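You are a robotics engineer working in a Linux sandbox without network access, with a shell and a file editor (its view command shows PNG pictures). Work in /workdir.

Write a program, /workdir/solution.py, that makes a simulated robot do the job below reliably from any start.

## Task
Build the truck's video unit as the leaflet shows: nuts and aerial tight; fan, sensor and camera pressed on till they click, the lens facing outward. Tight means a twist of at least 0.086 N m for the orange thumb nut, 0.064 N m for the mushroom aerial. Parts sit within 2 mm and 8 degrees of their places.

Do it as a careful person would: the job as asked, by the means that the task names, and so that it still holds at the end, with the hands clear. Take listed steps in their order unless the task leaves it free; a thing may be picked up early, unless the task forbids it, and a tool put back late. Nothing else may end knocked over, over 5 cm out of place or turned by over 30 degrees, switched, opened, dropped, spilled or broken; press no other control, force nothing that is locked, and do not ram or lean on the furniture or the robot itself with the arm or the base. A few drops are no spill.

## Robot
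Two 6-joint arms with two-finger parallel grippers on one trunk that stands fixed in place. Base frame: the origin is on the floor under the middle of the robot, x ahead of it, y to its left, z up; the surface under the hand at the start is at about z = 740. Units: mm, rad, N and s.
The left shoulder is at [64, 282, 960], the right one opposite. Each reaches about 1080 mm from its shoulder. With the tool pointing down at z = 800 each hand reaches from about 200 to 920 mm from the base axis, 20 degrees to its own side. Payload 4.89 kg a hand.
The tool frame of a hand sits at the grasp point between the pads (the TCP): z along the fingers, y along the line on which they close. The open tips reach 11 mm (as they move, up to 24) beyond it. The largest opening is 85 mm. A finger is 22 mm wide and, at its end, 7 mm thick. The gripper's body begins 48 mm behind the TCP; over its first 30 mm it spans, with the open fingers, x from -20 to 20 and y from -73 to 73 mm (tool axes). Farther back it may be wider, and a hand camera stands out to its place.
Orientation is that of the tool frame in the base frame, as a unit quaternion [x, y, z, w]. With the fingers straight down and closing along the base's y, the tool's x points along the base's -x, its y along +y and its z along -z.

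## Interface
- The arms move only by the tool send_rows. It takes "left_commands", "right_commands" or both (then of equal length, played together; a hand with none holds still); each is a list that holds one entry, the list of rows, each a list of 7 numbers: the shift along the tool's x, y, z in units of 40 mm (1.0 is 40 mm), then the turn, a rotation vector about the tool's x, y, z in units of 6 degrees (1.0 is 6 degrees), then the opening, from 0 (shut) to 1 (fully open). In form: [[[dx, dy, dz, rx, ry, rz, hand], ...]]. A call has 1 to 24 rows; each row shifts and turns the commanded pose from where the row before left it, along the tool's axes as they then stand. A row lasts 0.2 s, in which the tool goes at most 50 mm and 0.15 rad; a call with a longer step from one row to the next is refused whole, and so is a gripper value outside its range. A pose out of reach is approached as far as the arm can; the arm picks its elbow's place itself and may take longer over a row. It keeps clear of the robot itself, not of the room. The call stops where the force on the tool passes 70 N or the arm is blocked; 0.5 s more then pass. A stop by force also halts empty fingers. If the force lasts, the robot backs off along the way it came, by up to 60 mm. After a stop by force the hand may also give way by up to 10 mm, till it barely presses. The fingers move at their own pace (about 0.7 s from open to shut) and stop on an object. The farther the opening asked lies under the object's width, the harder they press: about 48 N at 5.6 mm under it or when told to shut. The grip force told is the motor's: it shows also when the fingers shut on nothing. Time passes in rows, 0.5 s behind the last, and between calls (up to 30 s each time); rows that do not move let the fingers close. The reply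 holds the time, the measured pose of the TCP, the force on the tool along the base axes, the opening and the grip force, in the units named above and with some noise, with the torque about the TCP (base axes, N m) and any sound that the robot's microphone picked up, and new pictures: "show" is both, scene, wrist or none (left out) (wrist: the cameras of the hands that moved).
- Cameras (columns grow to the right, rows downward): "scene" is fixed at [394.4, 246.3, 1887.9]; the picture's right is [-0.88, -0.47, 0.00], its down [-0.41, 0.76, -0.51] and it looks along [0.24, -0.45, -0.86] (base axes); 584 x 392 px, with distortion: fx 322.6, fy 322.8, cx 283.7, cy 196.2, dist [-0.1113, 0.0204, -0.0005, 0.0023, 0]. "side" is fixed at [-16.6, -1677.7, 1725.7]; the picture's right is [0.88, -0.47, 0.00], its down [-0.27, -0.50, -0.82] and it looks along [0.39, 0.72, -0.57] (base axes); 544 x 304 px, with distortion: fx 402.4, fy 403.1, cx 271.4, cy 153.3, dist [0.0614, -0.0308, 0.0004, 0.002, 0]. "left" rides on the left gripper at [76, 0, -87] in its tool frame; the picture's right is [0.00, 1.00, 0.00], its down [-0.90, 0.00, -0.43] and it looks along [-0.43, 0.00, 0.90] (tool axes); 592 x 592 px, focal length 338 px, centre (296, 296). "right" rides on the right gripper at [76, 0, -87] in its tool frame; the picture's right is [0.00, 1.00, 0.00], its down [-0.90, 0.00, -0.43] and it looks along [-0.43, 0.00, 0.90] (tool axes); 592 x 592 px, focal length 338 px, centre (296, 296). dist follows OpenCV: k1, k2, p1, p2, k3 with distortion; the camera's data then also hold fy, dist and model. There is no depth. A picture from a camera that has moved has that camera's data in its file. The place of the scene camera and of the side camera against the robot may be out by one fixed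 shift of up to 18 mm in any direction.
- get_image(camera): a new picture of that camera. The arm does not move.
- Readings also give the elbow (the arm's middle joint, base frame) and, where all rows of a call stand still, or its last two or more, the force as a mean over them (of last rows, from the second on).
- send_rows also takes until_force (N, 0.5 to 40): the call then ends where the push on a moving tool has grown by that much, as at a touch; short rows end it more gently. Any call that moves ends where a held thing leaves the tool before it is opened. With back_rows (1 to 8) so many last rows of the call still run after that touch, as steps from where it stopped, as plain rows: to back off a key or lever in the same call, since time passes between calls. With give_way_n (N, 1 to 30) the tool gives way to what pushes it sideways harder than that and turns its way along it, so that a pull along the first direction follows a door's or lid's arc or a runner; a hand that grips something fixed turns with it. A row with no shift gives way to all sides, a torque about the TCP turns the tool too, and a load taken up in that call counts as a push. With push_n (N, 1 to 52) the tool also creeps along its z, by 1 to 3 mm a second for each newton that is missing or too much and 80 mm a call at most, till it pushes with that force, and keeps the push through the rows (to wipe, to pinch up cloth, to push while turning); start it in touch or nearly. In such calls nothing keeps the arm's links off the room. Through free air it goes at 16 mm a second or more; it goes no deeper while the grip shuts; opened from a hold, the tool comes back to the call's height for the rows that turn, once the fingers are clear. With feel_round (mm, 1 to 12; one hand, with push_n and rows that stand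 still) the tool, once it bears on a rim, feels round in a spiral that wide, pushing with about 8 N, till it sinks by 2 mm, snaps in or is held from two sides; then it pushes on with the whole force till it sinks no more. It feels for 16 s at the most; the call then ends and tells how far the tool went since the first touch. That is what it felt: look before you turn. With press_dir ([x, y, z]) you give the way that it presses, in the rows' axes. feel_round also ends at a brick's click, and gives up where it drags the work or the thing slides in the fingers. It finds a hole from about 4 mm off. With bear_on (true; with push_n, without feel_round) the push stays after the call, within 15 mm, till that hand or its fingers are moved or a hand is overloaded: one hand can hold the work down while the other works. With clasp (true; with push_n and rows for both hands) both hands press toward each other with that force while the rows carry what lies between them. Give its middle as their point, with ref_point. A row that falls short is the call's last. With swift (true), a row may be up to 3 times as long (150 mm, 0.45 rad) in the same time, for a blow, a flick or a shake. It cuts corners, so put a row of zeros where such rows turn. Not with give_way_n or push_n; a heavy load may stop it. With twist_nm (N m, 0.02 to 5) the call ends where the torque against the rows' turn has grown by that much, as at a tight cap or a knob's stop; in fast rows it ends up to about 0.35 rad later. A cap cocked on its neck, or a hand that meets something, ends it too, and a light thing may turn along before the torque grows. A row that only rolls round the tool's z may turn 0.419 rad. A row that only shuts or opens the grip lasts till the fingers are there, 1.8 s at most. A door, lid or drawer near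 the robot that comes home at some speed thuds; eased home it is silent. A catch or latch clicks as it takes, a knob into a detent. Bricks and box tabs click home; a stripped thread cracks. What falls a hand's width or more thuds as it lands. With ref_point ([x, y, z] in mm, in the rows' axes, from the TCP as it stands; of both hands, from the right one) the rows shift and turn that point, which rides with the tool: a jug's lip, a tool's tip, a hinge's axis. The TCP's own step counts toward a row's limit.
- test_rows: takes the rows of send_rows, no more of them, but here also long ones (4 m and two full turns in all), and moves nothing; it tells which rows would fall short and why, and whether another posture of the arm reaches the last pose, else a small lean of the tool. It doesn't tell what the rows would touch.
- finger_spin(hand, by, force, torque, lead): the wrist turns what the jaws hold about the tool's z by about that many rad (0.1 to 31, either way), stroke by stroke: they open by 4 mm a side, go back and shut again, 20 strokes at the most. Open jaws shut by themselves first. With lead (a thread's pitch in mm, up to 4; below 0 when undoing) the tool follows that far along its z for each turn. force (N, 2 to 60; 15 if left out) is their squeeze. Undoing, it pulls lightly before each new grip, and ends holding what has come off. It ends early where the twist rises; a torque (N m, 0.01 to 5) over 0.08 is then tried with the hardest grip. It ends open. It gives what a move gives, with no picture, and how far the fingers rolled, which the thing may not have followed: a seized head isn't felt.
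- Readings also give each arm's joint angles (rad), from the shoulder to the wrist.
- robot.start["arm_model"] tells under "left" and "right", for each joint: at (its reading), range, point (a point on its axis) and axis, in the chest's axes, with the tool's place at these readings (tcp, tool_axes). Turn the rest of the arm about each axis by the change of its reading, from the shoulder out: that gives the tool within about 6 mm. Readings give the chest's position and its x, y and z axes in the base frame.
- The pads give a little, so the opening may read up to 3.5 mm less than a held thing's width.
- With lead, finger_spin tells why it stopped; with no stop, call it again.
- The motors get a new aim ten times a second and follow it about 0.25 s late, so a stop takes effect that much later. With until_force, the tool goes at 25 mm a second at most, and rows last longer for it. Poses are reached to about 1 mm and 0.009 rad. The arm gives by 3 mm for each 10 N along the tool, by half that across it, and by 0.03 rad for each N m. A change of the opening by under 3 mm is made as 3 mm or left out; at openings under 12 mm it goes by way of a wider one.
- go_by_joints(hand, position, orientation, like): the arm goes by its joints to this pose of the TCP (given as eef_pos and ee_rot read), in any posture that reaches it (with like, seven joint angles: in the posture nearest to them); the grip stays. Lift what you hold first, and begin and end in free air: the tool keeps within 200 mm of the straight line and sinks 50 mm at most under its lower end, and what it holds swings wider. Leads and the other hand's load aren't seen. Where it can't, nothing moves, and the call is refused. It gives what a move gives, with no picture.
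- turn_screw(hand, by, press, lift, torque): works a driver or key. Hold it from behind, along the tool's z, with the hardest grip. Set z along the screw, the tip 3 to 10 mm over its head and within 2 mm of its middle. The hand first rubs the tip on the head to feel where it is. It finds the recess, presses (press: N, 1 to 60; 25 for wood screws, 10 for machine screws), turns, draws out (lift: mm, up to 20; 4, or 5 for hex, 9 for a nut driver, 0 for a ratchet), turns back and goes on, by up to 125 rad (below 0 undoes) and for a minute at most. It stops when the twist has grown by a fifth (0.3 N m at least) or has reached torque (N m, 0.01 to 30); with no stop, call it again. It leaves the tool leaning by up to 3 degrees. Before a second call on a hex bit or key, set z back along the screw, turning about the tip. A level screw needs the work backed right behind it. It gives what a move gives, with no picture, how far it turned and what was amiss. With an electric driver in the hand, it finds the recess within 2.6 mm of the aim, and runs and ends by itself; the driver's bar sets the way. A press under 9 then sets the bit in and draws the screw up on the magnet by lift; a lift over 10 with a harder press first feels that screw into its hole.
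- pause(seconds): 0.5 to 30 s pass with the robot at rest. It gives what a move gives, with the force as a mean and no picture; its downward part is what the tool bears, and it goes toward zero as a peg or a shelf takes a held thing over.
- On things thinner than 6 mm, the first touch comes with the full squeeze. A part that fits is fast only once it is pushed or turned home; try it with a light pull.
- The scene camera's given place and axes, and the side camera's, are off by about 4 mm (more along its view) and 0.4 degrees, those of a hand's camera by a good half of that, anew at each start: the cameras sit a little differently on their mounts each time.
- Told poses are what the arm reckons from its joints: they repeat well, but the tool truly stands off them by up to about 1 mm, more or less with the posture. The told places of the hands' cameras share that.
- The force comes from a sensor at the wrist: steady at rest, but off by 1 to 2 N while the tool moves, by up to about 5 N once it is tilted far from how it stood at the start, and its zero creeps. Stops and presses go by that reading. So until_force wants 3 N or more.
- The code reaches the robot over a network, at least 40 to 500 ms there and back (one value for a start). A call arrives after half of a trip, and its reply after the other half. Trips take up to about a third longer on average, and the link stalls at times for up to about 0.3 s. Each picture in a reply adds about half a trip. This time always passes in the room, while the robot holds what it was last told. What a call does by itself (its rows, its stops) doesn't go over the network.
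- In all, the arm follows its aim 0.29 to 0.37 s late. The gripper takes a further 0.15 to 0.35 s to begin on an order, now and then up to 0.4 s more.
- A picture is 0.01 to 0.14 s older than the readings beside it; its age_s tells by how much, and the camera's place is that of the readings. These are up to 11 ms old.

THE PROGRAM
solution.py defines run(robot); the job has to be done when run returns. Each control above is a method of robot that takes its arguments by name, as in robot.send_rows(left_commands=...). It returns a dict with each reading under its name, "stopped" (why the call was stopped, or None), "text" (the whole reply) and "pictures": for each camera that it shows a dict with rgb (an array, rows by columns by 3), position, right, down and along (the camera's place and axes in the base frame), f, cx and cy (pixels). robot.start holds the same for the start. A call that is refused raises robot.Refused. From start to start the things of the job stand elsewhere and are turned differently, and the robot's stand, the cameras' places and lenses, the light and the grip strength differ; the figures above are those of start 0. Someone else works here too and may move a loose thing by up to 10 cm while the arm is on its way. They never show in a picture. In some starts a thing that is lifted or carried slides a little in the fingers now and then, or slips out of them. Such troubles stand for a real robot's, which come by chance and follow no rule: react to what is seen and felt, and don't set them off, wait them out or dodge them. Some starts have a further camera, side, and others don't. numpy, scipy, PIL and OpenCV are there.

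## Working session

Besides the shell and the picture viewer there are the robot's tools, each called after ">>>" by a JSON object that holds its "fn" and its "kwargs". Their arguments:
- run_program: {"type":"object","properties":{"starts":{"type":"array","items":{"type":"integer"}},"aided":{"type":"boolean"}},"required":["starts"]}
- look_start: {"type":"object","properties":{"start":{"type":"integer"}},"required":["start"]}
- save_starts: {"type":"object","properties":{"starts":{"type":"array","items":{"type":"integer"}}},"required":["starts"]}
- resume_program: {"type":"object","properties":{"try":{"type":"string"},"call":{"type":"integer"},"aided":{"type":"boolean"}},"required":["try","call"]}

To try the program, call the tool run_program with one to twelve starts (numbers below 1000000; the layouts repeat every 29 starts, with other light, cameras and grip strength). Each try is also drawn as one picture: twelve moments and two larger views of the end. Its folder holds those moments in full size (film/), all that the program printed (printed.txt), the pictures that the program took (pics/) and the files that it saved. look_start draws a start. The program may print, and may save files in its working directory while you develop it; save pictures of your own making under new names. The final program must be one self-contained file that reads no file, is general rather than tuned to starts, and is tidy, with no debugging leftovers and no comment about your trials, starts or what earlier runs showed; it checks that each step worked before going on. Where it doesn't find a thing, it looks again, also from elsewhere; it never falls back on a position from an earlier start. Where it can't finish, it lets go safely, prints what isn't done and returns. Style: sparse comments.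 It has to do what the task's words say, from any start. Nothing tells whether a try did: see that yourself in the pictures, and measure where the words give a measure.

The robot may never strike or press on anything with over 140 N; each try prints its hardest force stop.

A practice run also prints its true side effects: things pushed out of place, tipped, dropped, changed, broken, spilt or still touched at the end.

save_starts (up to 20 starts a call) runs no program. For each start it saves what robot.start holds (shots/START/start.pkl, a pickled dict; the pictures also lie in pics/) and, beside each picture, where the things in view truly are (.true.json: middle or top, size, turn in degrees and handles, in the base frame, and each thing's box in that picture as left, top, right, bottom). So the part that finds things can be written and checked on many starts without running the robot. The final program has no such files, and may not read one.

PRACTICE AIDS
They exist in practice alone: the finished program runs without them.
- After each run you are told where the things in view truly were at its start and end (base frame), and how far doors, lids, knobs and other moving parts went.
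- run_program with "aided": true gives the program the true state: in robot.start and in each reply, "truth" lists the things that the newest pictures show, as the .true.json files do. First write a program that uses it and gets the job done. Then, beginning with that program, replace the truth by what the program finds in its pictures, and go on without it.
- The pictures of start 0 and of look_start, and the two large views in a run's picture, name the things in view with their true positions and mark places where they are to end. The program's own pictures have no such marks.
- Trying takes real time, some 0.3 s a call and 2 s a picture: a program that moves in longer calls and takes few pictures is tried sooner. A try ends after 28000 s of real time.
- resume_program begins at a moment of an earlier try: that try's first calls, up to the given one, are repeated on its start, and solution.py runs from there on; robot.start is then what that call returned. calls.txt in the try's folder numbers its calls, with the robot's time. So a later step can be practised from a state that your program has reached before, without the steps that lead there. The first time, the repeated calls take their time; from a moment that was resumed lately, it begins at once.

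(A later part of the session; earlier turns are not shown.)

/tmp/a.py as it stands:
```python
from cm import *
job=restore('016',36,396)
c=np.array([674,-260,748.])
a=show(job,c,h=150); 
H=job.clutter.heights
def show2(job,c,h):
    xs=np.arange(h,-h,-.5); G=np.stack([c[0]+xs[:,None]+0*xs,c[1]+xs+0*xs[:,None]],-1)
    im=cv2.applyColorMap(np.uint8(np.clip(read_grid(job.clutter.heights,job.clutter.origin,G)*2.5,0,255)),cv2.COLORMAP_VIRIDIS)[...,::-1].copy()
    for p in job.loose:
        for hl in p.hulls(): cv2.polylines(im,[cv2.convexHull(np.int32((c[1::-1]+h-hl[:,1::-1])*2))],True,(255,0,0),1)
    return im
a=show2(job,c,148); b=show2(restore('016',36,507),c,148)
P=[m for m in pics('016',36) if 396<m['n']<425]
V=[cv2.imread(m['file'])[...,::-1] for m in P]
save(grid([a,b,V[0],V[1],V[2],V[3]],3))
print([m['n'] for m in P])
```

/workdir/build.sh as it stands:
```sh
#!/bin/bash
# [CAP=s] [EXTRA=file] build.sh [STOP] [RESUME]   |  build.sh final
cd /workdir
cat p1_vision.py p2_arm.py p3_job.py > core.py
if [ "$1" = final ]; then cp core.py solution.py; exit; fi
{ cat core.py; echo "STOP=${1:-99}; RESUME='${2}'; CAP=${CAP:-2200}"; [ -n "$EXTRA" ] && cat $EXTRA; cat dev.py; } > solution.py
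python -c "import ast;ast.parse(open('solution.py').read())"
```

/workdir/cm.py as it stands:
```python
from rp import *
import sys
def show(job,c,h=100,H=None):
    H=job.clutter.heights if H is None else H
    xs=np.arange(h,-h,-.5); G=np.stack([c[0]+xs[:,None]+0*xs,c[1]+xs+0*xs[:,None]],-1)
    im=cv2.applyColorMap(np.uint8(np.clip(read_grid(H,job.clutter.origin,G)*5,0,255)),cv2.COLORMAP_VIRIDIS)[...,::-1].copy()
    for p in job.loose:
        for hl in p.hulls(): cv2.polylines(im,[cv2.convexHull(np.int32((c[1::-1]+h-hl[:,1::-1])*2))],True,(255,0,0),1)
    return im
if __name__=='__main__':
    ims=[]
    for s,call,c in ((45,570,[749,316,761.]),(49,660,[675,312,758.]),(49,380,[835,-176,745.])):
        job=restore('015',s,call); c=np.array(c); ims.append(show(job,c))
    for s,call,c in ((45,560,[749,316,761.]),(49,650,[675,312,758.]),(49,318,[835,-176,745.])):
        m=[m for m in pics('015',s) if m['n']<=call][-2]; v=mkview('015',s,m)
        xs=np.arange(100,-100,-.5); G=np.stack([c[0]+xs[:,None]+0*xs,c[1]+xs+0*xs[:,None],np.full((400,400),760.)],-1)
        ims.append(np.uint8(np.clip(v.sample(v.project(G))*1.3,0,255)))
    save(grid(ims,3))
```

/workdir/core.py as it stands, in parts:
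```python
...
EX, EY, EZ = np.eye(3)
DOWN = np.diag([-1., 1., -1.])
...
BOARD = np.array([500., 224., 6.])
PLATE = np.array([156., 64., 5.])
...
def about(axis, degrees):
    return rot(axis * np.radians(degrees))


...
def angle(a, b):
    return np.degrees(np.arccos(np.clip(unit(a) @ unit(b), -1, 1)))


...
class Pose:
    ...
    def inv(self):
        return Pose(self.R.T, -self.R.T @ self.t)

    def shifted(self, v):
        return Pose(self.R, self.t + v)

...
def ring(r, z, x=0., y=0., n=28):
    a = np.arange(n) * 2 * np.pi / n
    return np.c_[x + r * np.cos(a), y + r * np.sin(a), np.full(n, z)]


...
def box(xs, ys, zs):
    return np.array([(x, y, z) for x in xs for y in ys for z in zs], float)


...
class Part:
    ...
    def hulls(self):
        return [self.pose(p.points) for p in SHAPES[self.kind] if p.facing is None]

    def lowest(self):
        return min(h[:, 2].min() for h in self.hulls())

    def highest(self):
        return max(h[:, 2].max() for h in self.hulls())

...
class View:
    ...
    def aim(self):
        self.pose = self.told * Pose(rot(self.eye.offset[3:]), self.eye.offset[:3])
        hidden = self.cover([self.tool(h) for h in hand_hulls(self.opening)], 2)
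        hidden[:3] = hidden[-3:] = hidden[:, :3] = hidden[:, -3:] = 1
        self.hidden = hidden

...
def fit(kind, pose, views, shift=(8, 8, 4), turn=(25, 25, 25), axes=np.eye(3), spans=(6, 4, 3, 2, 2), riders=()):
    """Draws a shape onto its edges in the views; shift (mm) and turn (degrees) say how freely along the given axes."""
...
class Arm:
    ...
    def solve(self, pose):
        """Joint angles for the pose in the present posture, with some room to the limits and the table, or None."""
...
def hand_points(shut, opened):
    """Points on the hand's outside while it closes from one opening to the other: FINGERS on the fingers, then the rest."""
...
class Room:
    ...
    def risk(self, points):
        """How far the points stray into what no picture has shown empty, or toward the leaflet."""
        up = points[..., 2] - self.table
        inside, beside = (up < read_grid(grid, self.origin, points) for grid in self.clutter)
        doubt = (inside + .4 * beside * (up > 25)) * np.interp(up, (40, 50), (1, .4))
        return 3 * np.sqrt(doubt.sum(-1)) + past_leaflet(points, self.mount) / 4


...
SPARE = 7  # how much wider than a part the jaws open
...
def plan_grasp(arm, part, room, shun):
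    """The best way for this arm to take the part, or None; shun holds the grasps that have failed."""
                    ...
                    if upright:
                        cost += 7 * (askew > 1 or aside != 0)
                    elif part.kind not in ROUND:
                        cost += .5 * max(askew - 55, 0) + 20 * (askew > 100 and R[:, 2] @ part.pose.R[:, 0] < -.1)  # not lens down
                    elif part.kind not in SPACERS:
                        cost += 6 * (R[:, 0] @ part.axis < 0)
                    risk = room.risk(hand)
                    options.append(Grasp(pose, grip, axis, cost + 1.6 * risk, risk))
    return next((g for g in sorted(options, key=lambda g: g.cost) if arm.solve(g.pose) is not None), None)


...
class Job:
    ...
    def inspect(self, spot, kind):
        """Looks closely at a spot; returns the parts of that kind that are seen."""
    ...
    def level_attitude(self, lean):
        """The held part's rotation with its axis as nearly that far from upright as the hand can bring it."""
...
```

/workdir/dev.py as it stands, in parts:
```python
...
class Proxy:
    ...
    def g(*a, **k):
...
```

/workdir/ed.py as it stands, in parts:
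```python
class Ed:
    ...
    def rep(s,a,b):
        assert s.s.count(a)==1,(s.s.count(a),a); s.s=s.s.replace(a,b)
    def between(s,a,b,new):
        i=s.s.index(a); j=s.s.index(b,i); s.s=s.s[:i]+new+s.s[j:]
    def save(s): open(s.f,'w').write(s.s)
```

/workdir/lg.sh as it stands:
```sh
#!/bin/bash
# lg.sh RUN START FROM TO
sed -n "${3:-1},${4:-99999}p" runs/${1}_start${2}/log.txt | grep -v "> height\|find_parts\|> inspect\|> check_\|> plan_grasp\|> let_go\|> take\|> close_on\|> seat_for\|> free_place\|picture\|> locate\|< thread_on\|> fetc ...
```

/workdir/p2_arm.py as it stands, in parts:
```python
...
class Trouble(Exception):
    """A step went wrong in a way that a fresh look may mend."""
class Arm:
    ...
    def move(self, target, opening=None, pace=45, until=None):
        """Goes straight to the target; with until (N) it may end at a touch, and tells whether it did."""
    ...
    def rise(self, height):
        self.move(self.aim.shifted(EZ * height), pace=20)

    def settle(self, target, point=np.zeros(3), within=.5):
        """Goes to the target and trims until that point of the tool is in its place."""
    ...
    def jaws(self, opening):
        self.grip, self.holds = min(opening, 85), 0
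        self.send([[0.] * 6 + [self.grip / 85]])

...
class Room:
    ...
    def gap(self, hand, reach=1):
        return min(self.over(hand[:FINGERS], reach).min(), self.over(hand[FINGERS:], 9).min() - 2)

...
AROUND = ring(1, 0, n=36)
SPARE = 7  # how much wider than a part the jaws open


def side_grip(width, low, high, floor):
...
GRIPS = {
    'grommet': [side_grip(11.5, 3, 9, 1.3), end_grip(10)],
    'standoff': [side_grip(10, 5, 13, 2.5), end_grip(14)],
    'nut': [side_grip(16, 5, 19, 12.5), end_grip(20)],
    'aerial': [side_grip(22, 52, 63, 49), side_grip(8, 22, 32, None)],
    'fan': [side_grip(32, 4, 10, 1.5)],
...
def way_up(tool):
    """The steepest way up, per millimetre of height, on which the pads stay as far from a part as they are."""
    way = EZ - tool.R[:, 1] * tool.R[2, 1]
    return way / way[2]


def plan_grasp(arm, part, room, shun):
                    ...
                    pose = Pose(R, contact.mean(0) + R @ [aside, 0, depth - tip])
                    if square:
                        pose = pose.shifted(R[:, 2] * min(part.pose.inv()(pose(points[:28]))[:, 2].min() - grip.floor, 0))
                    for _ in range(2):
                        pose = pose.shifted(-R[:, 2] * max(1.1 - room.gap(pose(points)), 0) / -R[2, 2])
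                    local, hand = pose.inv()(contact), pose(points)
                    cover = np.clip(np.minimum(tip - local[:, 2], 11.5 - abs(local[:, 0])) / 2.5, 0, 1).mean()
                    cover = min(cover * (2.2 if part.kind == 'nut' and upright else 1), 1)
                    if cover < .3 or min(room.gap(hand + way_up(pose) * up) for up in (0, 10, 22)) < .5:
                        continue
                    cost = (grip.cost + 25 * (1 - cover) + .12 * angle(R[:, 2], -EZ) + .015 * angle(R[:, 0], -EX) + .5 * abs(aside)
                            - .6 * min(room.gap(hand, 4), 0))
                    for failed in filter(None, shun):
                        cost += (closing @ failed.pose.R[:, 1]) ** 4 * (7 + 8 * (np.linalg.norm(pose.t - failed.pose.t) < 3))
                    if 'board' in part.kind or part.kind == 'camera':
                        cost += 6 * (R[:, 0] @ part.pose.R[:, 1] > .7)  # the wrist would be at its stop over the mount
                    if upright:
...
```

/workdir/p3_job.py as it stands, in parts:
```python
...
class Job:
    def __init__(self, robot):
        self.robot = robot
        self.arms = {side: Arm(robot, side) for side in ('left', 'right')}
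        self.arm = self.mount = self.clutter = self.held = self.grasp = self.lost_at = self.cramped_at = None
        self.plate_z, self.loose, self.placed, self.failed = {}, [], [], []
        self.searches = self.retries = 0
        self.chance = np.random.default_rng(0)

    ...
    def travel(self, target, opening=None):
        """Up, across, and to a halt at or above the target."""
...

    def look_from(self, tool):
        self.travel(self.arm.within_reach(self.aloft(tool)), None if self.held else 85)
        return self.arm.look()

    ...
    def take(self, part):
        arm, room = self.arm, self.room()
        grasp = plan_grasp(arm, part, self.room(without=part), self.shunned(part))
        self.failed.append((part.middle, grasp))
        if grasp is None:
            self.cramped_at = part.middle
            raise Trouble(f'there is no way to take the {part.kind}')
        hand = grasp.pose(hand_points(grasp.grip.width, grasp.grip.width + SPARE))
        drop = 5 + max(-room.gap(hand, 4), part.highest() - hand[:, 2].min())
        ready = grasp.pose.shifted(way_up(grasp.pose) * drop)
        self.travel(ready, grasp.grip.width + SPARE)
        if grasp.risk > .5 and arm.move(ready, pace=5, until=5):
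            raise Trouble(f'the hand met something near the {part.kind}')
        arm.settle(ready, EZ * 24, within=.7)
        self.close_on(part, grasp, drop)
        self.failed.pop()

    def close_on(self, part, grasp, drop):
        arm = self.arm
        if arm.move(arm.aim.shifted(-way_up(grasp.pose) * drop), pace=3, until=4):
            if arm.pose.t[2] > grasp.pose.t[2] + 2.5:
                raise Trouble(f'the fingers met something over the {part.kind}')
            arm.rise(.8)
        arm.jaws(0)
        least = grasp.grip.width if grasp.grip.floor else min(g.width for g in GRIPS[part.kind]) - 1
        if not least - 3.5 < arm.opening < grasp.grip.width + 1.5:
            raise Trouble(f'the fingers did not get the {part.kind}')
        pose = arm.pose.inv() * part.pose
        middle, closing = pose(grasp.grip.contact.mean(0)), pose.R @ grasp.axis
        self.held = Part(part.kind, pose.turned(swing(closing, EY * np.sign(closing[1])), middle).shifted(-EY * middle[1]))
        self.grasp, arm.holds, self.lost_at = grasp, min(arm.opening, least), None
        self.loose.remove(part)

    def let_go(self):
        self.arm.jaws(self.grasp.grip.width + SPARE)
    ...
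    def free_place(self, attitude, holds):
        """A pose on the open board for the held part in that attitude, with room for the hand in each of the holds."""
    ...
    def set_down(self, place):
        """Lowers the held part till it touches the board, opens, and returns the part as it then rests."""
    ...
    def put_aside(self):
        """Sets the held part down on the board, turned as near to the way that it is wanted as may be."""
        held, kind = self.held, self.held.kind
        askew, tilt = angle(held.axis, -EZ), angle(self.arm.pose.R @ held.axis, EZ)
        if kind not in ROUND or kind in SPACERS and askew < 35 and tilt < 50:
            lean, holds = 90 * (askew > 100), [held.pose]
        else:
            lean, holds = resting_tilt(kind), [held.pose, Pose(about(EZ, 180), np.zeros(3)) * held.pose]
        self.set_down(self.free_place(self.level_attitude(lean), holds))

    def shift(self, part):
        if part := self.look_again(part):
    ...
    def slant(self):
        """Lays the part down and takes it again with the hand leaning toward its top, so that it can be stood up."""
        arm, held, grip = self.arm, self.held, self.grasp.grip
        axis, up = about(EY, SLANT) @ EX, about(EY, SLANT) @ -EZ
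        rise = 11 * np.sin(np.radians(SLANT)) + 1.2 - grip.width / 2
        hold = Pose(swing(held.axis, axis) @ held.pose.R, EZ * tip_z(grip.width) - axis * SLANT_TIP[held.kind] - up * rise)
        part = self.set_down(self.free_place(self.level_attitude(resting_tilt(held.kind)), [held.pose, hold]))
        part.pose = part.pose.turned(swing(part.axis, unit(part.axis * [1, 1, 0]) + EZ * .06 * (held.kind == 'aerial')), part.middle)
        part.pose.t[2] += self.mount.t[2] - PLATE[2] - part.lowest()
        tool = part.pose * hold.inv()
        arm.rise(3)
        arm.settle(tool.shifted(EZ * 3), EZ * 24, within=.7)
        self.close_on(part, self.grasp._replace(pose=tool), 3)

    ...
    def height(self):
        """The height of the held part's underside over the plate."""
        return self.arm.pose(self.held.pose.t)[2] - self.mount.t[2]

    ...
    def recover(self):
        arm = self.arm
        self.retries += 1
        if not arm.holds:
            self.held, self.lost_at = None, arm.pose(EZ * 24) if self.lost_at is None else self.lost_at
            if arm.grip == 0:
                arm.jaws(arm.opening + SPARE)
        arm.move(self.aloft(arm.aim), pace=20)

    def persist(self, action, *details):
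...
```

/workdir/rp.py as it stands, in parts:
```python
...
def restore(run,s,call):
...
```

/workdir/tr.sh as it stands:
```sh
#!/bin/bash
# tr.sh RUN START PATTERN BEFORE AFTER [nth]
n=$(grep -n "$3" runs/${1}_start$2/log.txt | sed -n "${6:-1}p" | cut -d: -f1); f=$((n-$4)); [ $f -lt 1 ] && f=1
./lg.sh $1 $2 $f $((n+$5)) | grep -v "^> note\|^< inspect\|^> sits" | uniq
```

View /workdir/v/a.png

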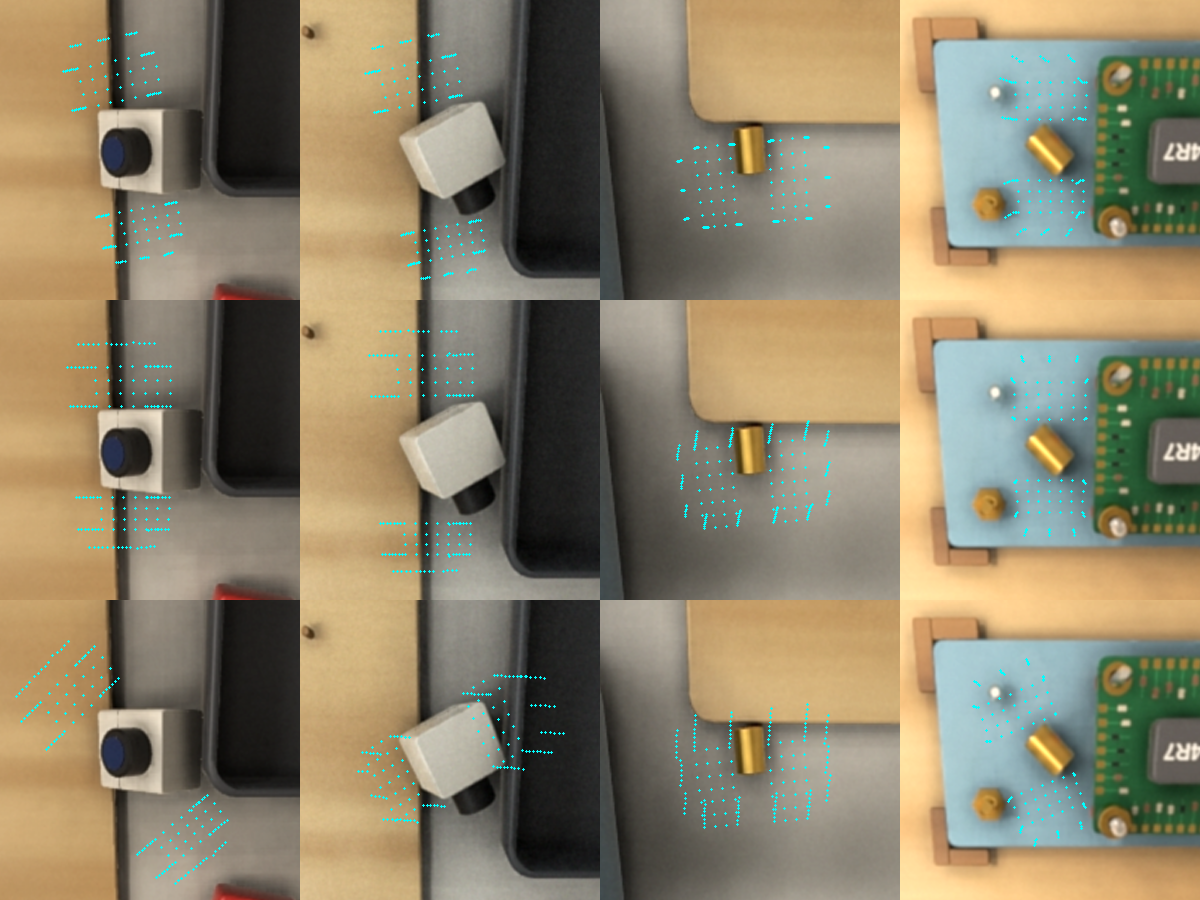

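```bash
cd /workdir && echo $PYTHONPATH; cp /tmp/a.py a1.py && python a1.py
```

```text
[400, 404, 412, 415, 419, 423]
```

View /workdir/v/a.png

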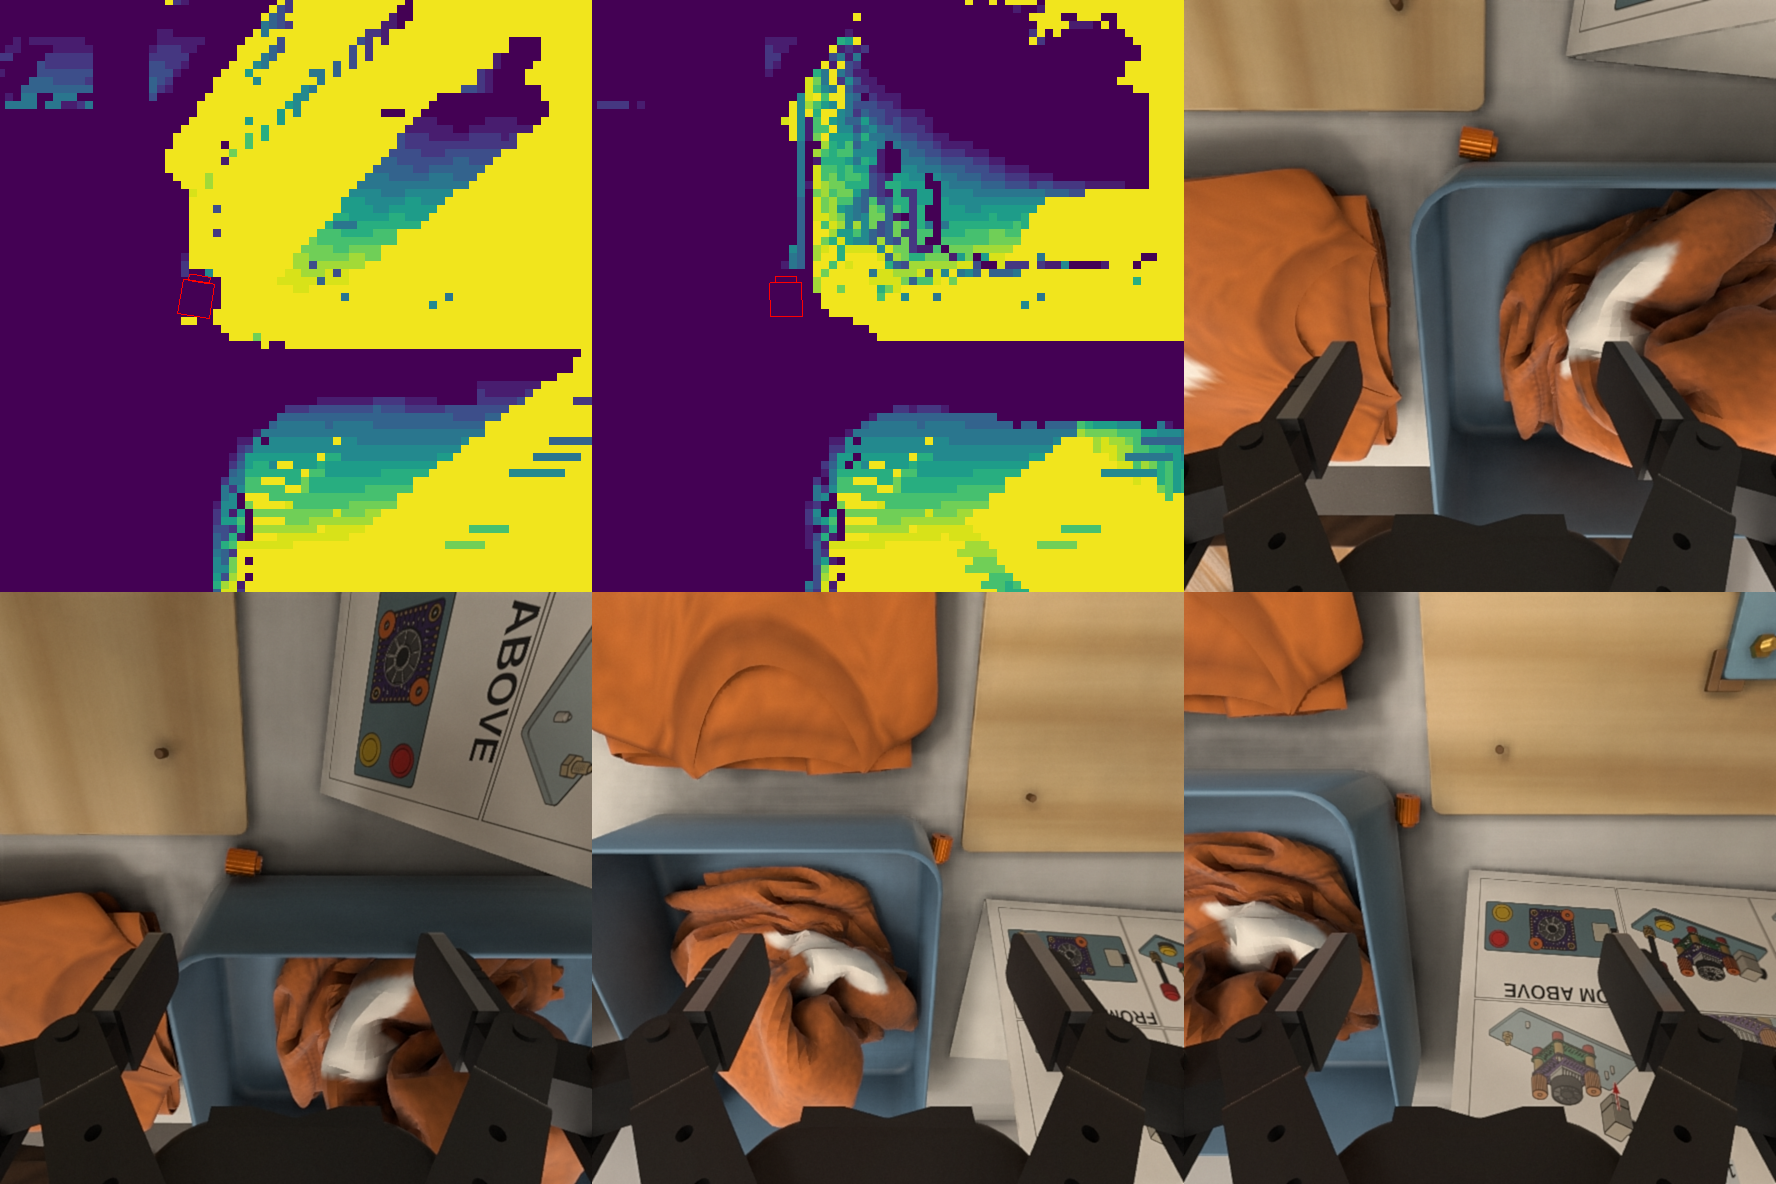

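```bash
cd /workdir && python tk.py 016 36 'orange thumb nut' | head -30; cat tk.py
```

```text
5 [] [((674, -211, 748), 90), ((645, -105, 754), 90)]
351 ['set_down'] [((674, -211, 748), 90), ((607, -96, 815), 90)]
364 ['thread_on'] [((674, -211, 748), 90), ((503, 44, 818), 1)]
375 ['confirm'] [((674, -211, 748), 90), ((545, 75, 793), 0)]
400 ['inspect'] [((674, -211, 748), 90), ((545, 75, 789), 0)]
434 ['search'] [((673, -210, 748), 90), ((545, 75, 789), 0)]
# tk.py RUN START 'truth name' [hi]: track truth positions of a kind through the pictures
from rp import *
import sys
run,s,name=sys.argv[1],int(sys.argv[2]),sys.argv[3]; last=None
for m in pickle.load(open(D(run,s)+'pics.pkl','rb')):
    if len(sys.argv)>4 and m['n']>int(sys.argv[4]): break
    T=[(tuple(int(c) for c in t['centre']),t['tilt']) for t in m['truth'] or [] if t['name']==name]
    if T!=last and T: print(m['n'],m['ctx'][-1:],T); last=T
```

```bash
cd /workdir && ./tr.sh 016 45 'no free place' 30 12 | cut -c1-260
```

```text
#571 t1152.3 left=1 -> [762.2, 58.8, 831.5] F[0.1, 0.3, 0.9] w0.0 
#572 t1153.8 left=3 until_force=5 -> [762.2, 58.9, 826.0] F[0.5, 0.2, 2.6] w0.0 stopped in row 3: TOUCH
#573 t1156.2 left=8 push_n=30 -> [762.6, 58.6, 825.3] F[-4.6, 1.2, 30.2] w0.0 T[-0.01, 0.17, 0.02] 
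#574 t1158.6 left=8 push_n=52 -> [762.7, 58.5, 824.1] F[-9.5, 3.7, 50.9] w0.0 T[0.03, 0.45, 0.0] heard: snap
CHECKPOINT call 574 step 13 t1159 cpu 59
> install [13]
#575 t1159.9 left=2 -> [762.2, 59.3, 830.2] F[0.7, -0.1, 0.3] w0.0 
#576 t1160.9 left=1 -> [762.9, 58.5, 834.6] F[0.4, 0.3, 0.8] w0.0 
#577 t1162.9 left=6 -> [816.5, 321.5, 847.5] F[0.0, 0.7, 0.9] w84.8 
#580 t1165.5 left=2 -> [748.6, 290.9, 847.0] F[1.0, 0.5, 0.8] w84.8 
< note [<camera 748.7 320.9 757.3 ax[0.01 0.74 0.67] s0.25 low740.5>]
< locate <camera 748.7 320.9 757.3 ax[0.01 0.74 0.67] s0.25 low740.5> truth [749.0, 316.0, 761.0] tilt 47 yaw 90.0
< plan_grasp G(P(752.3 310.9 772.7|z[-0.09 0.26 -0.96] h110) w34.4692 cost27.0 risk0.0)
#583 t1175.0 left=11 -> [752.5, 311.2, 837.1] F[0.6, 0.7, 0.0] w41.6 
#584 t1176.0 left=1 -> [752.9, 310.7, 810.1] F[0.2, 0.8, 0.6] w41.6 
#585 t1179.4 left=13 until_force=4 -> [752.8, 310.6, 773.3] F[0.0, 0.9, 0.9] w41.6 
#586 t1181.0 left=1 -> [752.8, 310.5, 773.4] F[0.2, 1.0, 1.2] w24.4 
< close_on <camera 6.3 0.0 18.6 ax[ 0.85 0.26 -0.45] s0.00 low-3.7>
> put_aside []
!!! TROUBLE there is no free place on the board
> recover []
#587 t1182.9 left=4 -> [752.7, 310.6, 843.0] F[0.1, 1.4, -0.1] w24.4 
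CHECKPOINT call 587 step 13 t1183 cpu 65
> install [13]
> put_aside []
!!! TROUBLE there is no free place on the board
> recover []
#588 t1184.1 left=1 -> [752.7, 310.6, 843.3] F[0.2, 1.2, 0.3] w24.4 
CHECKPOINT call 588 step 13 t1184 cpu 65
> install [13]
> put_aside []
```

```bash
cd /workdir && cat > a1.py <<'E'
from rp import *
job=restore('016',45,587)
self=job
held=self.held
print(held.axis, held.pose.t, self.grasp.grip)
att=self.level_attitude(0); holds=[held.pose]
print('att axis',att[:,2])
arm, room, kind, grip = self.arm, self.room(), self.held.kind, self.grasp.grip
level = room.table + BOARD[2]
spots = self.mount(box(np.arange(-210, 211, 15), np.arange(-75, 76, 15), [-PLATE[2]]))
hand = hand_points(grip.width, grip.width + SPARE)
import collections
for radius in (grip.width / 2 + 28, grip.width / 2 + 14):
    disc = np.vstack([ring(r, 0, n=int(r)) for r in np.arange(4, radius, 5)])
    S=spots[(abs(room.over(spots[:, None] + disc, 4)) < .5).all(1)]
    print(radius,len(S)); C=collections.Counter()
    for spot in S:
        for yaw in range(0, 360, 30):
            part = Part(kind, Pose(about(EZ, yaw) @ att, spot))
            part.pose.t += np.r_[(spot - part.pose(grip.contact.mean(0)))[:2], level - part.lowest()]
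            tools = [part.pose * h.inv() for h in holds]
            body = np.vstack(part.hulls())
            points = np.vstack([t(hand) for t in tools] + [body])
            over = room.over(points, 9)
            open_board = points[:, 2] - over < level + .5
            C[((open_board | (over > 8)).all(), abs(room.over(body, 1) - body[:, 2] + level).max() < .5, room.risk(points) < .5)]+=1
    print(C, points[:,2].min()-level, tools[0].R[:,2])
E
python a1.py
```

```text
[ 0.85  0.26 -0.45] [-5.68 -3.69 24.82] Grip(width=np.float64(34.46922246923435), axes=[array([ 0.23, -0.94,  0.26])], contact=array([[ 0.01, -3.  , 14.03],
       [ 1.74, -1.48, 15.95],
       [ 1.73,  1.52, 15.92],
       [-0.01,  3.  , 13.97],
       [-1.74,  1.48, 12.05],
       [-1.73, -1.52, 12.08]]), floor=None, cost=14)
att axis [-0.19  0.06  0.98]
45.23461123461718 54
Counter({(np.True_, np.True_, np.False_): 493, (np.False_, np.True_, np.False_): 155}) -6.31206587346594 [-0.54  0.58 -0.62]
31.234611234617176 120
Counter({(np.True_, np.True_, np.False_): 882, (np.False_, np.True_, np.False_): 558}) -6.31206587346594 [-0.54  0.58 -0.62]
```

```bash
cd /workdir && cat cm2.py | head -20; cat > a1.py <<'E'
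from rp import *
import core,inspect
src=inspect.getsource(core.plan_grasp).replace("    return next((g for g in sorted(options, key=lambda g: g.cost) if arm.solve(g.pose) is not None), None)","    return sorted(options,key=lambda g:g.cost)")
exec(src)
for call in (408,507):
    job=restore('016',36,call)
    p=[p for p in job.loose if p.kind=='nut'][0]; print(p.middle,p.axis)
    room=job.room(without=p)
    O=plan_grasp(job.arm,p,room,[])
    print(len(O))
    for x in O[:8]+sorted(O,key=lambda g:g.risk)[:14]:
        print('at%s z%s x%s w%.1f floor%s cost%.1f risk%.1f'%(np.round(x.pose.t,1),np.round(x.pose.R[:,2],2),np.round(x.pose.R[:,0],2),x.grip.width,x.grip.floor,x.cost,x.risk), job.arm.solve(x.pose) is not None,job.arms['left'].solve(x.pose) is not None)
E
python a1.py
```

```text
from cm import *
def recarve(run,s,call):
    job=restore(run,s,call); job.clutter=Clutter(job.mount.t); j0=restore(run,s,0)
    P=[m for m in pics(run,s) if m['n']<=call]
    for i,m in enumerate(P):
        if m['ctx'][-1:] in (['inspect'],['search'],['get_bearings']) and i>0:
            j=restore(run,s,m['n']); v=mkview(run,s,m,j.arms[m['side']].eye)
            if m['ctx'][-1]=='get_bearings' and v.tool.R[2,2]>-.99 or (m['ctx'][-1]=='get_bearings' and v.tool.R[0,0]>-.9): continue
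            job.clutter.carve(v,j.things()[0],j.things()[1:])
    return job
if __name__=='__main__':
    A=[];B=[]
    for s,call,c in ((45,570,[749,316,761.]),(49,660,[675,312,758.]),(49,380,[835,-176,745.])):
        job=recarve('015',s,call); c=np.array(c); A.append(cv2.resize(show(restore('015',s,0),job.mount.t,400,cv2.medianBlur(recarve('015',s,75).clutter.heights,3)),(400,400),interpolation=cv2.INTER_AREA)); B.append(show(job,c,H=cv2.medianBlur(job.clutter.heights,3)))
        pickle.dump(job.clutter.heights,open('/tmp/cl_%d_%d.pkl'%(s,call),'wb'))
    save(grid(A+B,3))
[ 673.74 -210.91  747.97] [-0.99  0.15 -0.  ]
520
at[ 670.2 -203.   766.3] z[ 0.05 -0.13 -0.99] x[-0.34  0.93 -0.14] w23.9 floorNone cost44.3 risk14.0 True True
at[ 669.1 -200.1  767.1] z[ 0.09 -0.26 -0.96] x[-0.33  0.9  -0.28] w23.9 floorNone cost46.8 risk12.5 True True
at[ 671.4 -212.9  769.6] z[ 0.02  0.1  -0.99] x[-0.99  0.15  0.  ] w16.0 floor12.5 cost47.9 risk29.4 True True
at[ 671.1 -205.5  765. ] z[-0. -0. -1.] x[-0.34  0.94  0.  ] w23.9 floorNone cost50.1 risk18.2 True True
at[ 671.8 -202.5  766.4] z[ 0.02 -0.14 -0.99] x[-0.17  0.98 -0.14] w23.1 floorNone cost50.4 risk17.7 True True
at[ 671.3 -206.   767.1] z[ 0.09 -0.26 -0.96] x[-0.33  0.9  -0.28] w23.9 floorNone cost50.4 risk20.9 True True
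at[ 671.3 -199.4  767.2] z[ 0.05 -0.27 -0.96] x[-0.17  0.95 -0.28] w23.1 floorNone cost50.6 risk14.9 True True
at[ 670.2 -203.   766.3] z[ 0.05 -0.13 -0.99] x[ 0.34 -0.93  0.14] w23.9 floorNone cost50.9 risk14.0 True True
at[ 669.1 -200.1  767.1] z[ 0.09 -0.26 -0.96] x[-0.33  0.9  -0.28] w23.9 floorNone cost46.8 risk12.5 True True
at[ 669.1 -200.1  767.1] z[ 0.09 -0.26 -0.96] x[ 0.33 -0.9   0.28] w23.9 floorNone cost53.3 risk12.5 True True
at[ 670.2 -203.   766.3] z[ 0.05 -0.13 -0.99] x[-0.34  0.93 -0.14] w23.9 floorNone cost44.3 risk14.0 True True
at[ 670.2 -203.   766.3] z[ 0.05 -0.13 -0.99] x[ 0.34 -0.93  0.14] w23.9 floorNone cost50.9 risk14.0 True True
at[ 671.3 -199.4  767.2] z[ 0.05 -0.27 -0.96] x[-0.17  0.95 -0.28] w23.1 floorNone cost50.6 risk14.9 True True
at[ 671.3 -199.4  767.2] z[ 0.05 -0.27 -0.96] x[ 0.17 -0.95  0.28] w23.1 floorNone cost56.9 risk14.9 True True
at[ 671.8 -202.5  766.4] z[ 0.02 -0.14 -0.99] x[-0.17  0.98 -0.14] w23.1 floorNone cost50.4 risk17.7 True True
at[ 671.8 -202.5  766.4] z[ 0.02 -0.14 -0.99] x[ 0.17 -0.98  0.14] w23.1 floorNone cost56.7 risk17.7 True True
at[ 670.  -206.1  771. ] z[-0. -0. -1.] x[-0.5   0.87  0.  ] w23.9 floorNone cost62.6 risk17.8 True True
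at[ 670.  -206.1  771. ] z[-0. -0. -1.] x[ 0.5  -0.87  0.  ] w23.9 floorNone cost69.5 risk17.8 True True
at[ 669.6 -201.4  767.4] z[ 0.16 -0.44 -0.88] x[ 0.3  -0.83  0.47] w23.9 floorNone cost61.5 risk18.1 True True
at[ 669.6 -201.4  767.4] z[ 0.16 -0.44 -0.88] x[-0.3   0.83 -0.47] w23.9 floorNone cost55.0 risk18.1 True True
at[ 671.1 -205.5  765. ] z[-0. -0. -1.] x[-0.34  0.94  0.  ] w23.9 floorNone cost50.1 risk18.2 True True
at[ 671.1 -205.5  765. ] z[-0. -0. -1.] x[ 0.34 -0.94  0.  ] w23.9 floorNone cost56.7 risk18.2 True True
[ 673.68 -209.08  747.98] [-1.   -0.02  0.  ]
480
at[ 671.6 -206.8  769.8] z[-0.07  0.12 -0.99] x[-0.5   0.86  0.14] w23.9 floorNone cost36.4 risk10.8 True True
at[ 670.3 -201.1  766.4] z[ 0.05 -0.13 -0.99] x[-0.34  0.93 -0.14] w23.2 floorNone cost37.2 risk9.5 True True
at[ 669.3 -198.2  767.2] z[ 0.09 -0.26 -0.96] x[-0.33  0.9  -0.28] w23.2 floorNone cost38.8 risk7.6 True True
at[ 671.4 -204.1  767.2] z[ 0.09 -0.26 -0.96] x[-0.33  0.9  -0.28] w23.2 floorNone cost41.1 risk15.1 True True
at[ 673.6 -206.5  766.5] z[ 0.   -0.14 -0.99] x[-0.02  0.99 -0.14] w20.0 floorNone cost41.1 risk19.7 True True
at[ 670.4 -204.7  767.1] z[ 0.14 -0.24 -0.96] x[-0.48  0.83 -0.28] w23.9 floorNone cost41.7 risk13.7 True True
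at[ 672.4 -206.8  766.4] z[ 0.05 -0.13 -0.99] x[-0.34  0.93 -0.14] w23.2 floorNone cost41.8 risk16.1 True True
at[ 671.2 -203.6  765.1] z[ 0.  0. -1.] x[-0.34  0.94 -0.  ] w23.2 floorNone cost42.3 risk13.3 True True
at[ 669.3 -198.2  767.2] z[ 0.09 -0.26 -0.96] x[-0.33  0.9  -0.28] w23.2 floorNone cost38.8 risk7.6 True True
at[ 669.3 -198.2  767.2] z[ 0.09 -0.26 -0.96] x[ 0.33 -0.9   0.28] w23.2 floorNone cost45.3 risk7.6 True True
at[ 670.1 -204.2  771. ] z[-0. -0. -1.] x[-0.5   0.87  0.  ] w23.9 floorNone cost48.3 risk9.0 True True
at[ 670.1 -204.2  771. ] z[ 0.  0. -1.] x[ 0.5  -0.87  0.  ] w23.9 floorNone cost55.2 risk9.0 True True
at[ 670.3 -201.1  766.4] z[ 0.05 -0.13 -0.99] x[-0.34  0.93 -0.14] w23.2 floorNone cost37.2 risk9.5 True True
at[ 670.3 -201.1  766.4] z[ 0.05 -0.13 -0.99] x[ 0.34 -0.93  0.14] w23.2 floorNone cost43.8 risk9.5 True True
at[ 669.2 -205.   771. ] z[-0. -0. -1.] x[-0.64  0.77  0.  ] w23.9 floorNone cost49.6 risk9.9 True True
at[ 669.2 -205.   771. ] z[-0. -0. -1.] x[ 0.64 -0.77  0.  ] w23.9 floorNone cost56.8 risk9.9 True False
at[ 668.  -200.5  767.4] z[ 0.23 -0.41 -0.88] x[-0.44  0.76 -0.47] w23.9 floorNone cost42.7 risk10.1 True True
at[ 668.  -200.5  767.4] z[ 0.23 -0.41 -0.88] x[ 0.44 -0.76  0.47] w23.9 floorNone cost49.5 risk10.1 True True
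at[ 671.6 -206.8  769.8] z[-0.07  0.12 -0.99] x[-0.5   0.86  0.14] w23.9 floorNone cost36.4 risk10.8 True True
at[ 671.6 -206.8  769.8] z[-0.07  0.12 -0.99] x[ 0.5  -0.86 -0.14] w23.9 floorNone cost43.4 risk10.9 True True
at[ 669.7 -199.5  767.4] z[ 0.16 -0.44 -0.88] x[-0.3   0.83 -0.47] w23.2 floorNone cost44.5 risk11.7 True True
at[ 669.7 -199.5  767.4] z[ 0.16 -0.44 -0.88] x[ 0.3  -0.83  0.47] w23.2 floorNone cost51.1 risk11.7 True True
```

```bash
cd /workdir && cat ed.py && cat > e1.py <<'E'
from ed import Ed
a=Ed('p2_arm.py')
a.rep('''    """The steepest way up, per millimetre of height, on which the pads stay as far from a part as they are."""
    way = EZ - tool.R[:, 1] * tool.R[2, 1]
    return way / way[2]
''','''    """The way back along the fingers, per millimetre of height."""
    return tool.R[:, 2] / tool.R[2, 2]
''')
a.rep("for up in (0, 10, 22)) < .5:","for up in (0, 10, 22, 45)) < .5:")
a.rep("""    return next((g for g in sorted(options, key=lambda g: g.cost) if arm.solve(g.pose) is not None), None)""",
"""    for grasp in sorted(options, key=lambda g: g.cost):
        if all(arm.solve(grasp.pose.shifted(way_up(grasp.pose) * up)) is not None for up in (0, OVER_CLUTTER if grasp.risk > .5 else 25)):
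            return grasp""")
a.rep("SPARE = 7  # how much wider than a part the jaws open\n","SPARE = 7  # how much wider than a part the jaws open\nOVER_CLUTTER = 90  # from how high the hand comes in along its fingers where unknown things stand near\n")
a.save()
j=Ed('p3_job.py')
j.rep("self.lost_at = self.cramped_at = None","self.lost_at = self.cramped_at = self.way_out = None")
j.rep('''    def look_from(self, tool):''','''    def back_out(self):
        pose, self.way_out = self.way_out, None
        if pose:
            self.arm.move(pose, pace=20)

    def look_from(self, tool):''')
j.between("        drop = 5 + max(-room.gap","        pose = arm.pose.inv() * part.pose",'''        drop = 5 + max(-room.gap(hand, 4), part.highest() - hand[:, 2].min())
        ready, high = (grasp.pose.shifted(way_up(grasp.pose) * up) for up in (drop, max(drop, OVER_CLUTTER)))
        self.travel(high if grasp.risk > .5 else ready, grasp.grip.width + SPARE)
        if grasp.risk > .5:
            self.way_out = high
            if arm.move(ready, pace=5, until=5):
                raise Trouble(f'the hand met something near the {part.kind}')
        arm.settle(ready, EZ * 24, within=.7)
        self.close_on(part, grasp, grasp.pose.t - ready.t)
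        self.failed.pop()
        self.back_out()

    def close_on(self, part, grasp, way):
        arm = self.arm
        if arm.move(arm.aim.shifted(way), pace=3, until=4):
            if arm.pose.t[2] > grasp.pose.t[2] + 2.5:
                raise Trouble(f'the fingers met something over the {part.kind}')
            arm.rise(.8)
        arm.jaws(0)
        least = grasp.grip.width if grasp.grip.floor else min(g.width for g in GRIPS[part.kind]) - 1
        if not least - 3.5 < arm.opening < grasp.grip.width + 1.5:
            raise Trouble(f'the fingers did not get the {part.kind}')
        # the pads square up a part that they meet crosswise
        across = min(((g.width, a) for g in [grasp.grip] + GRIPS[part.kind] for a in g.axes),
                     key=lambda fit: abs(fit[0] - arm.opening) + angle(fit[1], grasp.axis) / 15)[1]
''')
j.rep("pose.R @ grasp.axis\n","pose.R @ across\n")
j.rep("self.close_on(part, self.grasp._replace(pose=tool), 3)","self.close_on(part, self.grasp._replace(pose=tool), -3 * EZ)")
j.rep("""                    over = room.over(points, 9)
                    open_board = points[:, 2] - over < level + .5
""","""                    points[:, 2] += max(level - points[:, 2].min(), 0)
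                    over = room.over(points, 9)
                    open_board = points[:, 2] - over < level + .5
""")
j.rep("""                arm.jaws(arm.opening + SPARE)
""","""                arm.jaws(arm.opening + SPARE)
        self.back_out()
""")
j.save()
E
python e1.py && sed -n '/def close_on/,/def let_go/p' p3_job.py
```

```text
class Ed:
    def __init__(s,f): s.f=f; s.s=open(f).read()
    def rep(s,a,b):
        assert s.s.count(a)==1,(s.s.count(a),a); s.s=s.s.replace(a,b)
    def between(s,a,b,new):
        i=s.s.index(a); j=s.s.index(b,i); s.s=s.s[:i]+new+s.s[j:]
    def save(s): open(s.f,'w').write(s.s)
    def close_on(self, part, grasp, way):
        arm = self.arm
        if arm.move(arm.aim.shifted(way), pace=3, until=4):
            if arm.pose.t[2] > grasp.pose.t[2] + 2.5:
                raise Trouble(f'the fingers met something over the {part.kind}')
            arm.rise(.8)
        arm.jaws(0)
        least = grasp.grip.width if grasp.grip.floor else min(g.width for g in GRIPS[part.kind]) - 1
        if not least - 3.5 < arm.opening < grasp.grip.width + 1.5:
            raise Trouble(f'the fingers did not get the {part.kind}')
        # the pads square up a part that they meet crosswise
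        across = min(((g.width, a) for g in [grasp.grip] + GRIPS[part.kind] for a in g.axes),
                     key=lambda fit: abs(fit[0] - arm.opening) + angle(fit[1], grasp.axis) / 15)[1]
        pose = arm.pose.inv() * part.pose
        middle, closing = pose(grasp.grip.contact.mean(0)), pose.R @ across
        self.held = Part(part.kind, pose.turned(swing(closing, EY * np.sign(closing[1])), middle).shifted(-EY * middle[1]))
        self.grasp, arm.holds, self.lost_at = grasp, min(arm.opening, least), None
        self.loose.remove(part)

    def let_go(self):
```

```bash
cd /workdir && cat > e1.py <<'E'
from ed import Ed
j=Ed('p3_job.py')
j.rep("                    points[:, 2] += max(level - points[:, 2].min(), 0)\n","")
j.rep("""                    part.pose.t += np.r_[(spot - part.pose(grip.contact.mean(0)))[:2], level - part.lowest()]
""","""                    lowest = min(part.lowest(), (part.pose * holds[0].inv())(hand)[:, 2].min())
                    part.pose.t += np.r_[(spot - part.pose(grip.contact.mean(0)))[:2], level - lowest]
""")
j.rep("""        self.set_down(self.free_place(self.level_attitude(lean), holds))

    def shift""","""        try:
            place = self.free_place(self.level_attitude(lean), holds)
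        except Trouble:
            place = self.free_place(DOWN @ held.pose.R, [held.pose])
        self.set_down(place)

    def shift""")
j.save()
E
python e1.py && cat > x_hard.py <<'E'

def _skip(self, index): pass
Job.build = _skip
def extra(job):
    def far(p):
        x, y, _ = p.middle - job.mount.t
        return max(abs(x) - 112, abs(y) - 250)
    for kind in [p.kind for p in sorted(job.loose, key=far, reverse=True) if far(p) > -15][:4]:
        job.retries = 0
        def act():
            if job.held: job.put_aside()
            c = [p for p in job.loose if p.kind == kind]
            if c: job.shift(max(c, key=far))
        try: job.persist(act)
        except Trouble: pass
    job.persist(job.withdraw)
E
EXTRA=x_hard.py CAP=900 ./build.sh 99 && cat summ.py | head -40
```

```text
import re,sys,glob
run=sys.argv[1]
for d in sorted(glob.glob(f'runs/{run}_start*'),key=lambda d:int(d.split('start')[1])):
    if sys.argv[2:] and d.split('start')[1] not in sys.argv[2:]: continue
    out=[];cur=None;inthread=False
    for l in open(d+'/log.txt'):
        s=l.strip()
        if s.startswith('CHECKPOINT'):
            st=int(s.split()[4])
            if cur is None or cur[0]!=st: cur=[st,[]]; out.append(cur)
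        if cur is None: continue
        e=cur[1]
        if s.startswith('> thread_on'): inthread=True
        if s.startswith(('> confirm','!!!','> put_aside')): inthread=False
        if s.startswith('> slant'): e.append('sl')
        if s.startswith('> put_aside'): e.append('aside')
        if s.startswith('> search'): e.append('SEARCH')
        if s.startswith('> find_mount_again'): e.append('FMA')
        if s.startswith('< seat_for'): e.append('^')
        if s.startswith('< sits False'): e.append('n')
        if s.startswith('> press'): e.append('press')
        if inthread and 'feel_round' in s: e.append('FEEL')
        elif inthread and 'push_n=12' in s: e.append('push')
        if inthread and s.startswith('< height'):
            h='%.1f'%float(s.split()[2])
            if e and re.match(r'^-?[\d.]+$',e[-1]): e[-1]=h
            else: e.append(h)
        if 'heard' in s: e.append('['+s.split('heard:')[1].split('|')[0].strip()+(' '+re.search(r'push_n=(\d+)',s).group(1) if 'push_n' in s else '')+']')
        g=re.search(r'rolled: ([-\d.]+)',s)
        if g: e.append('r%.0f'%float(g.group(1)))
        if s.startswith('!!!'): e.append('!'+s[12:]+'!')
    print(d.split('/')[1],' | '.join('%d:%s'%(a,' '.join(b).replace('^ ','^')) for a,b in out))
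```

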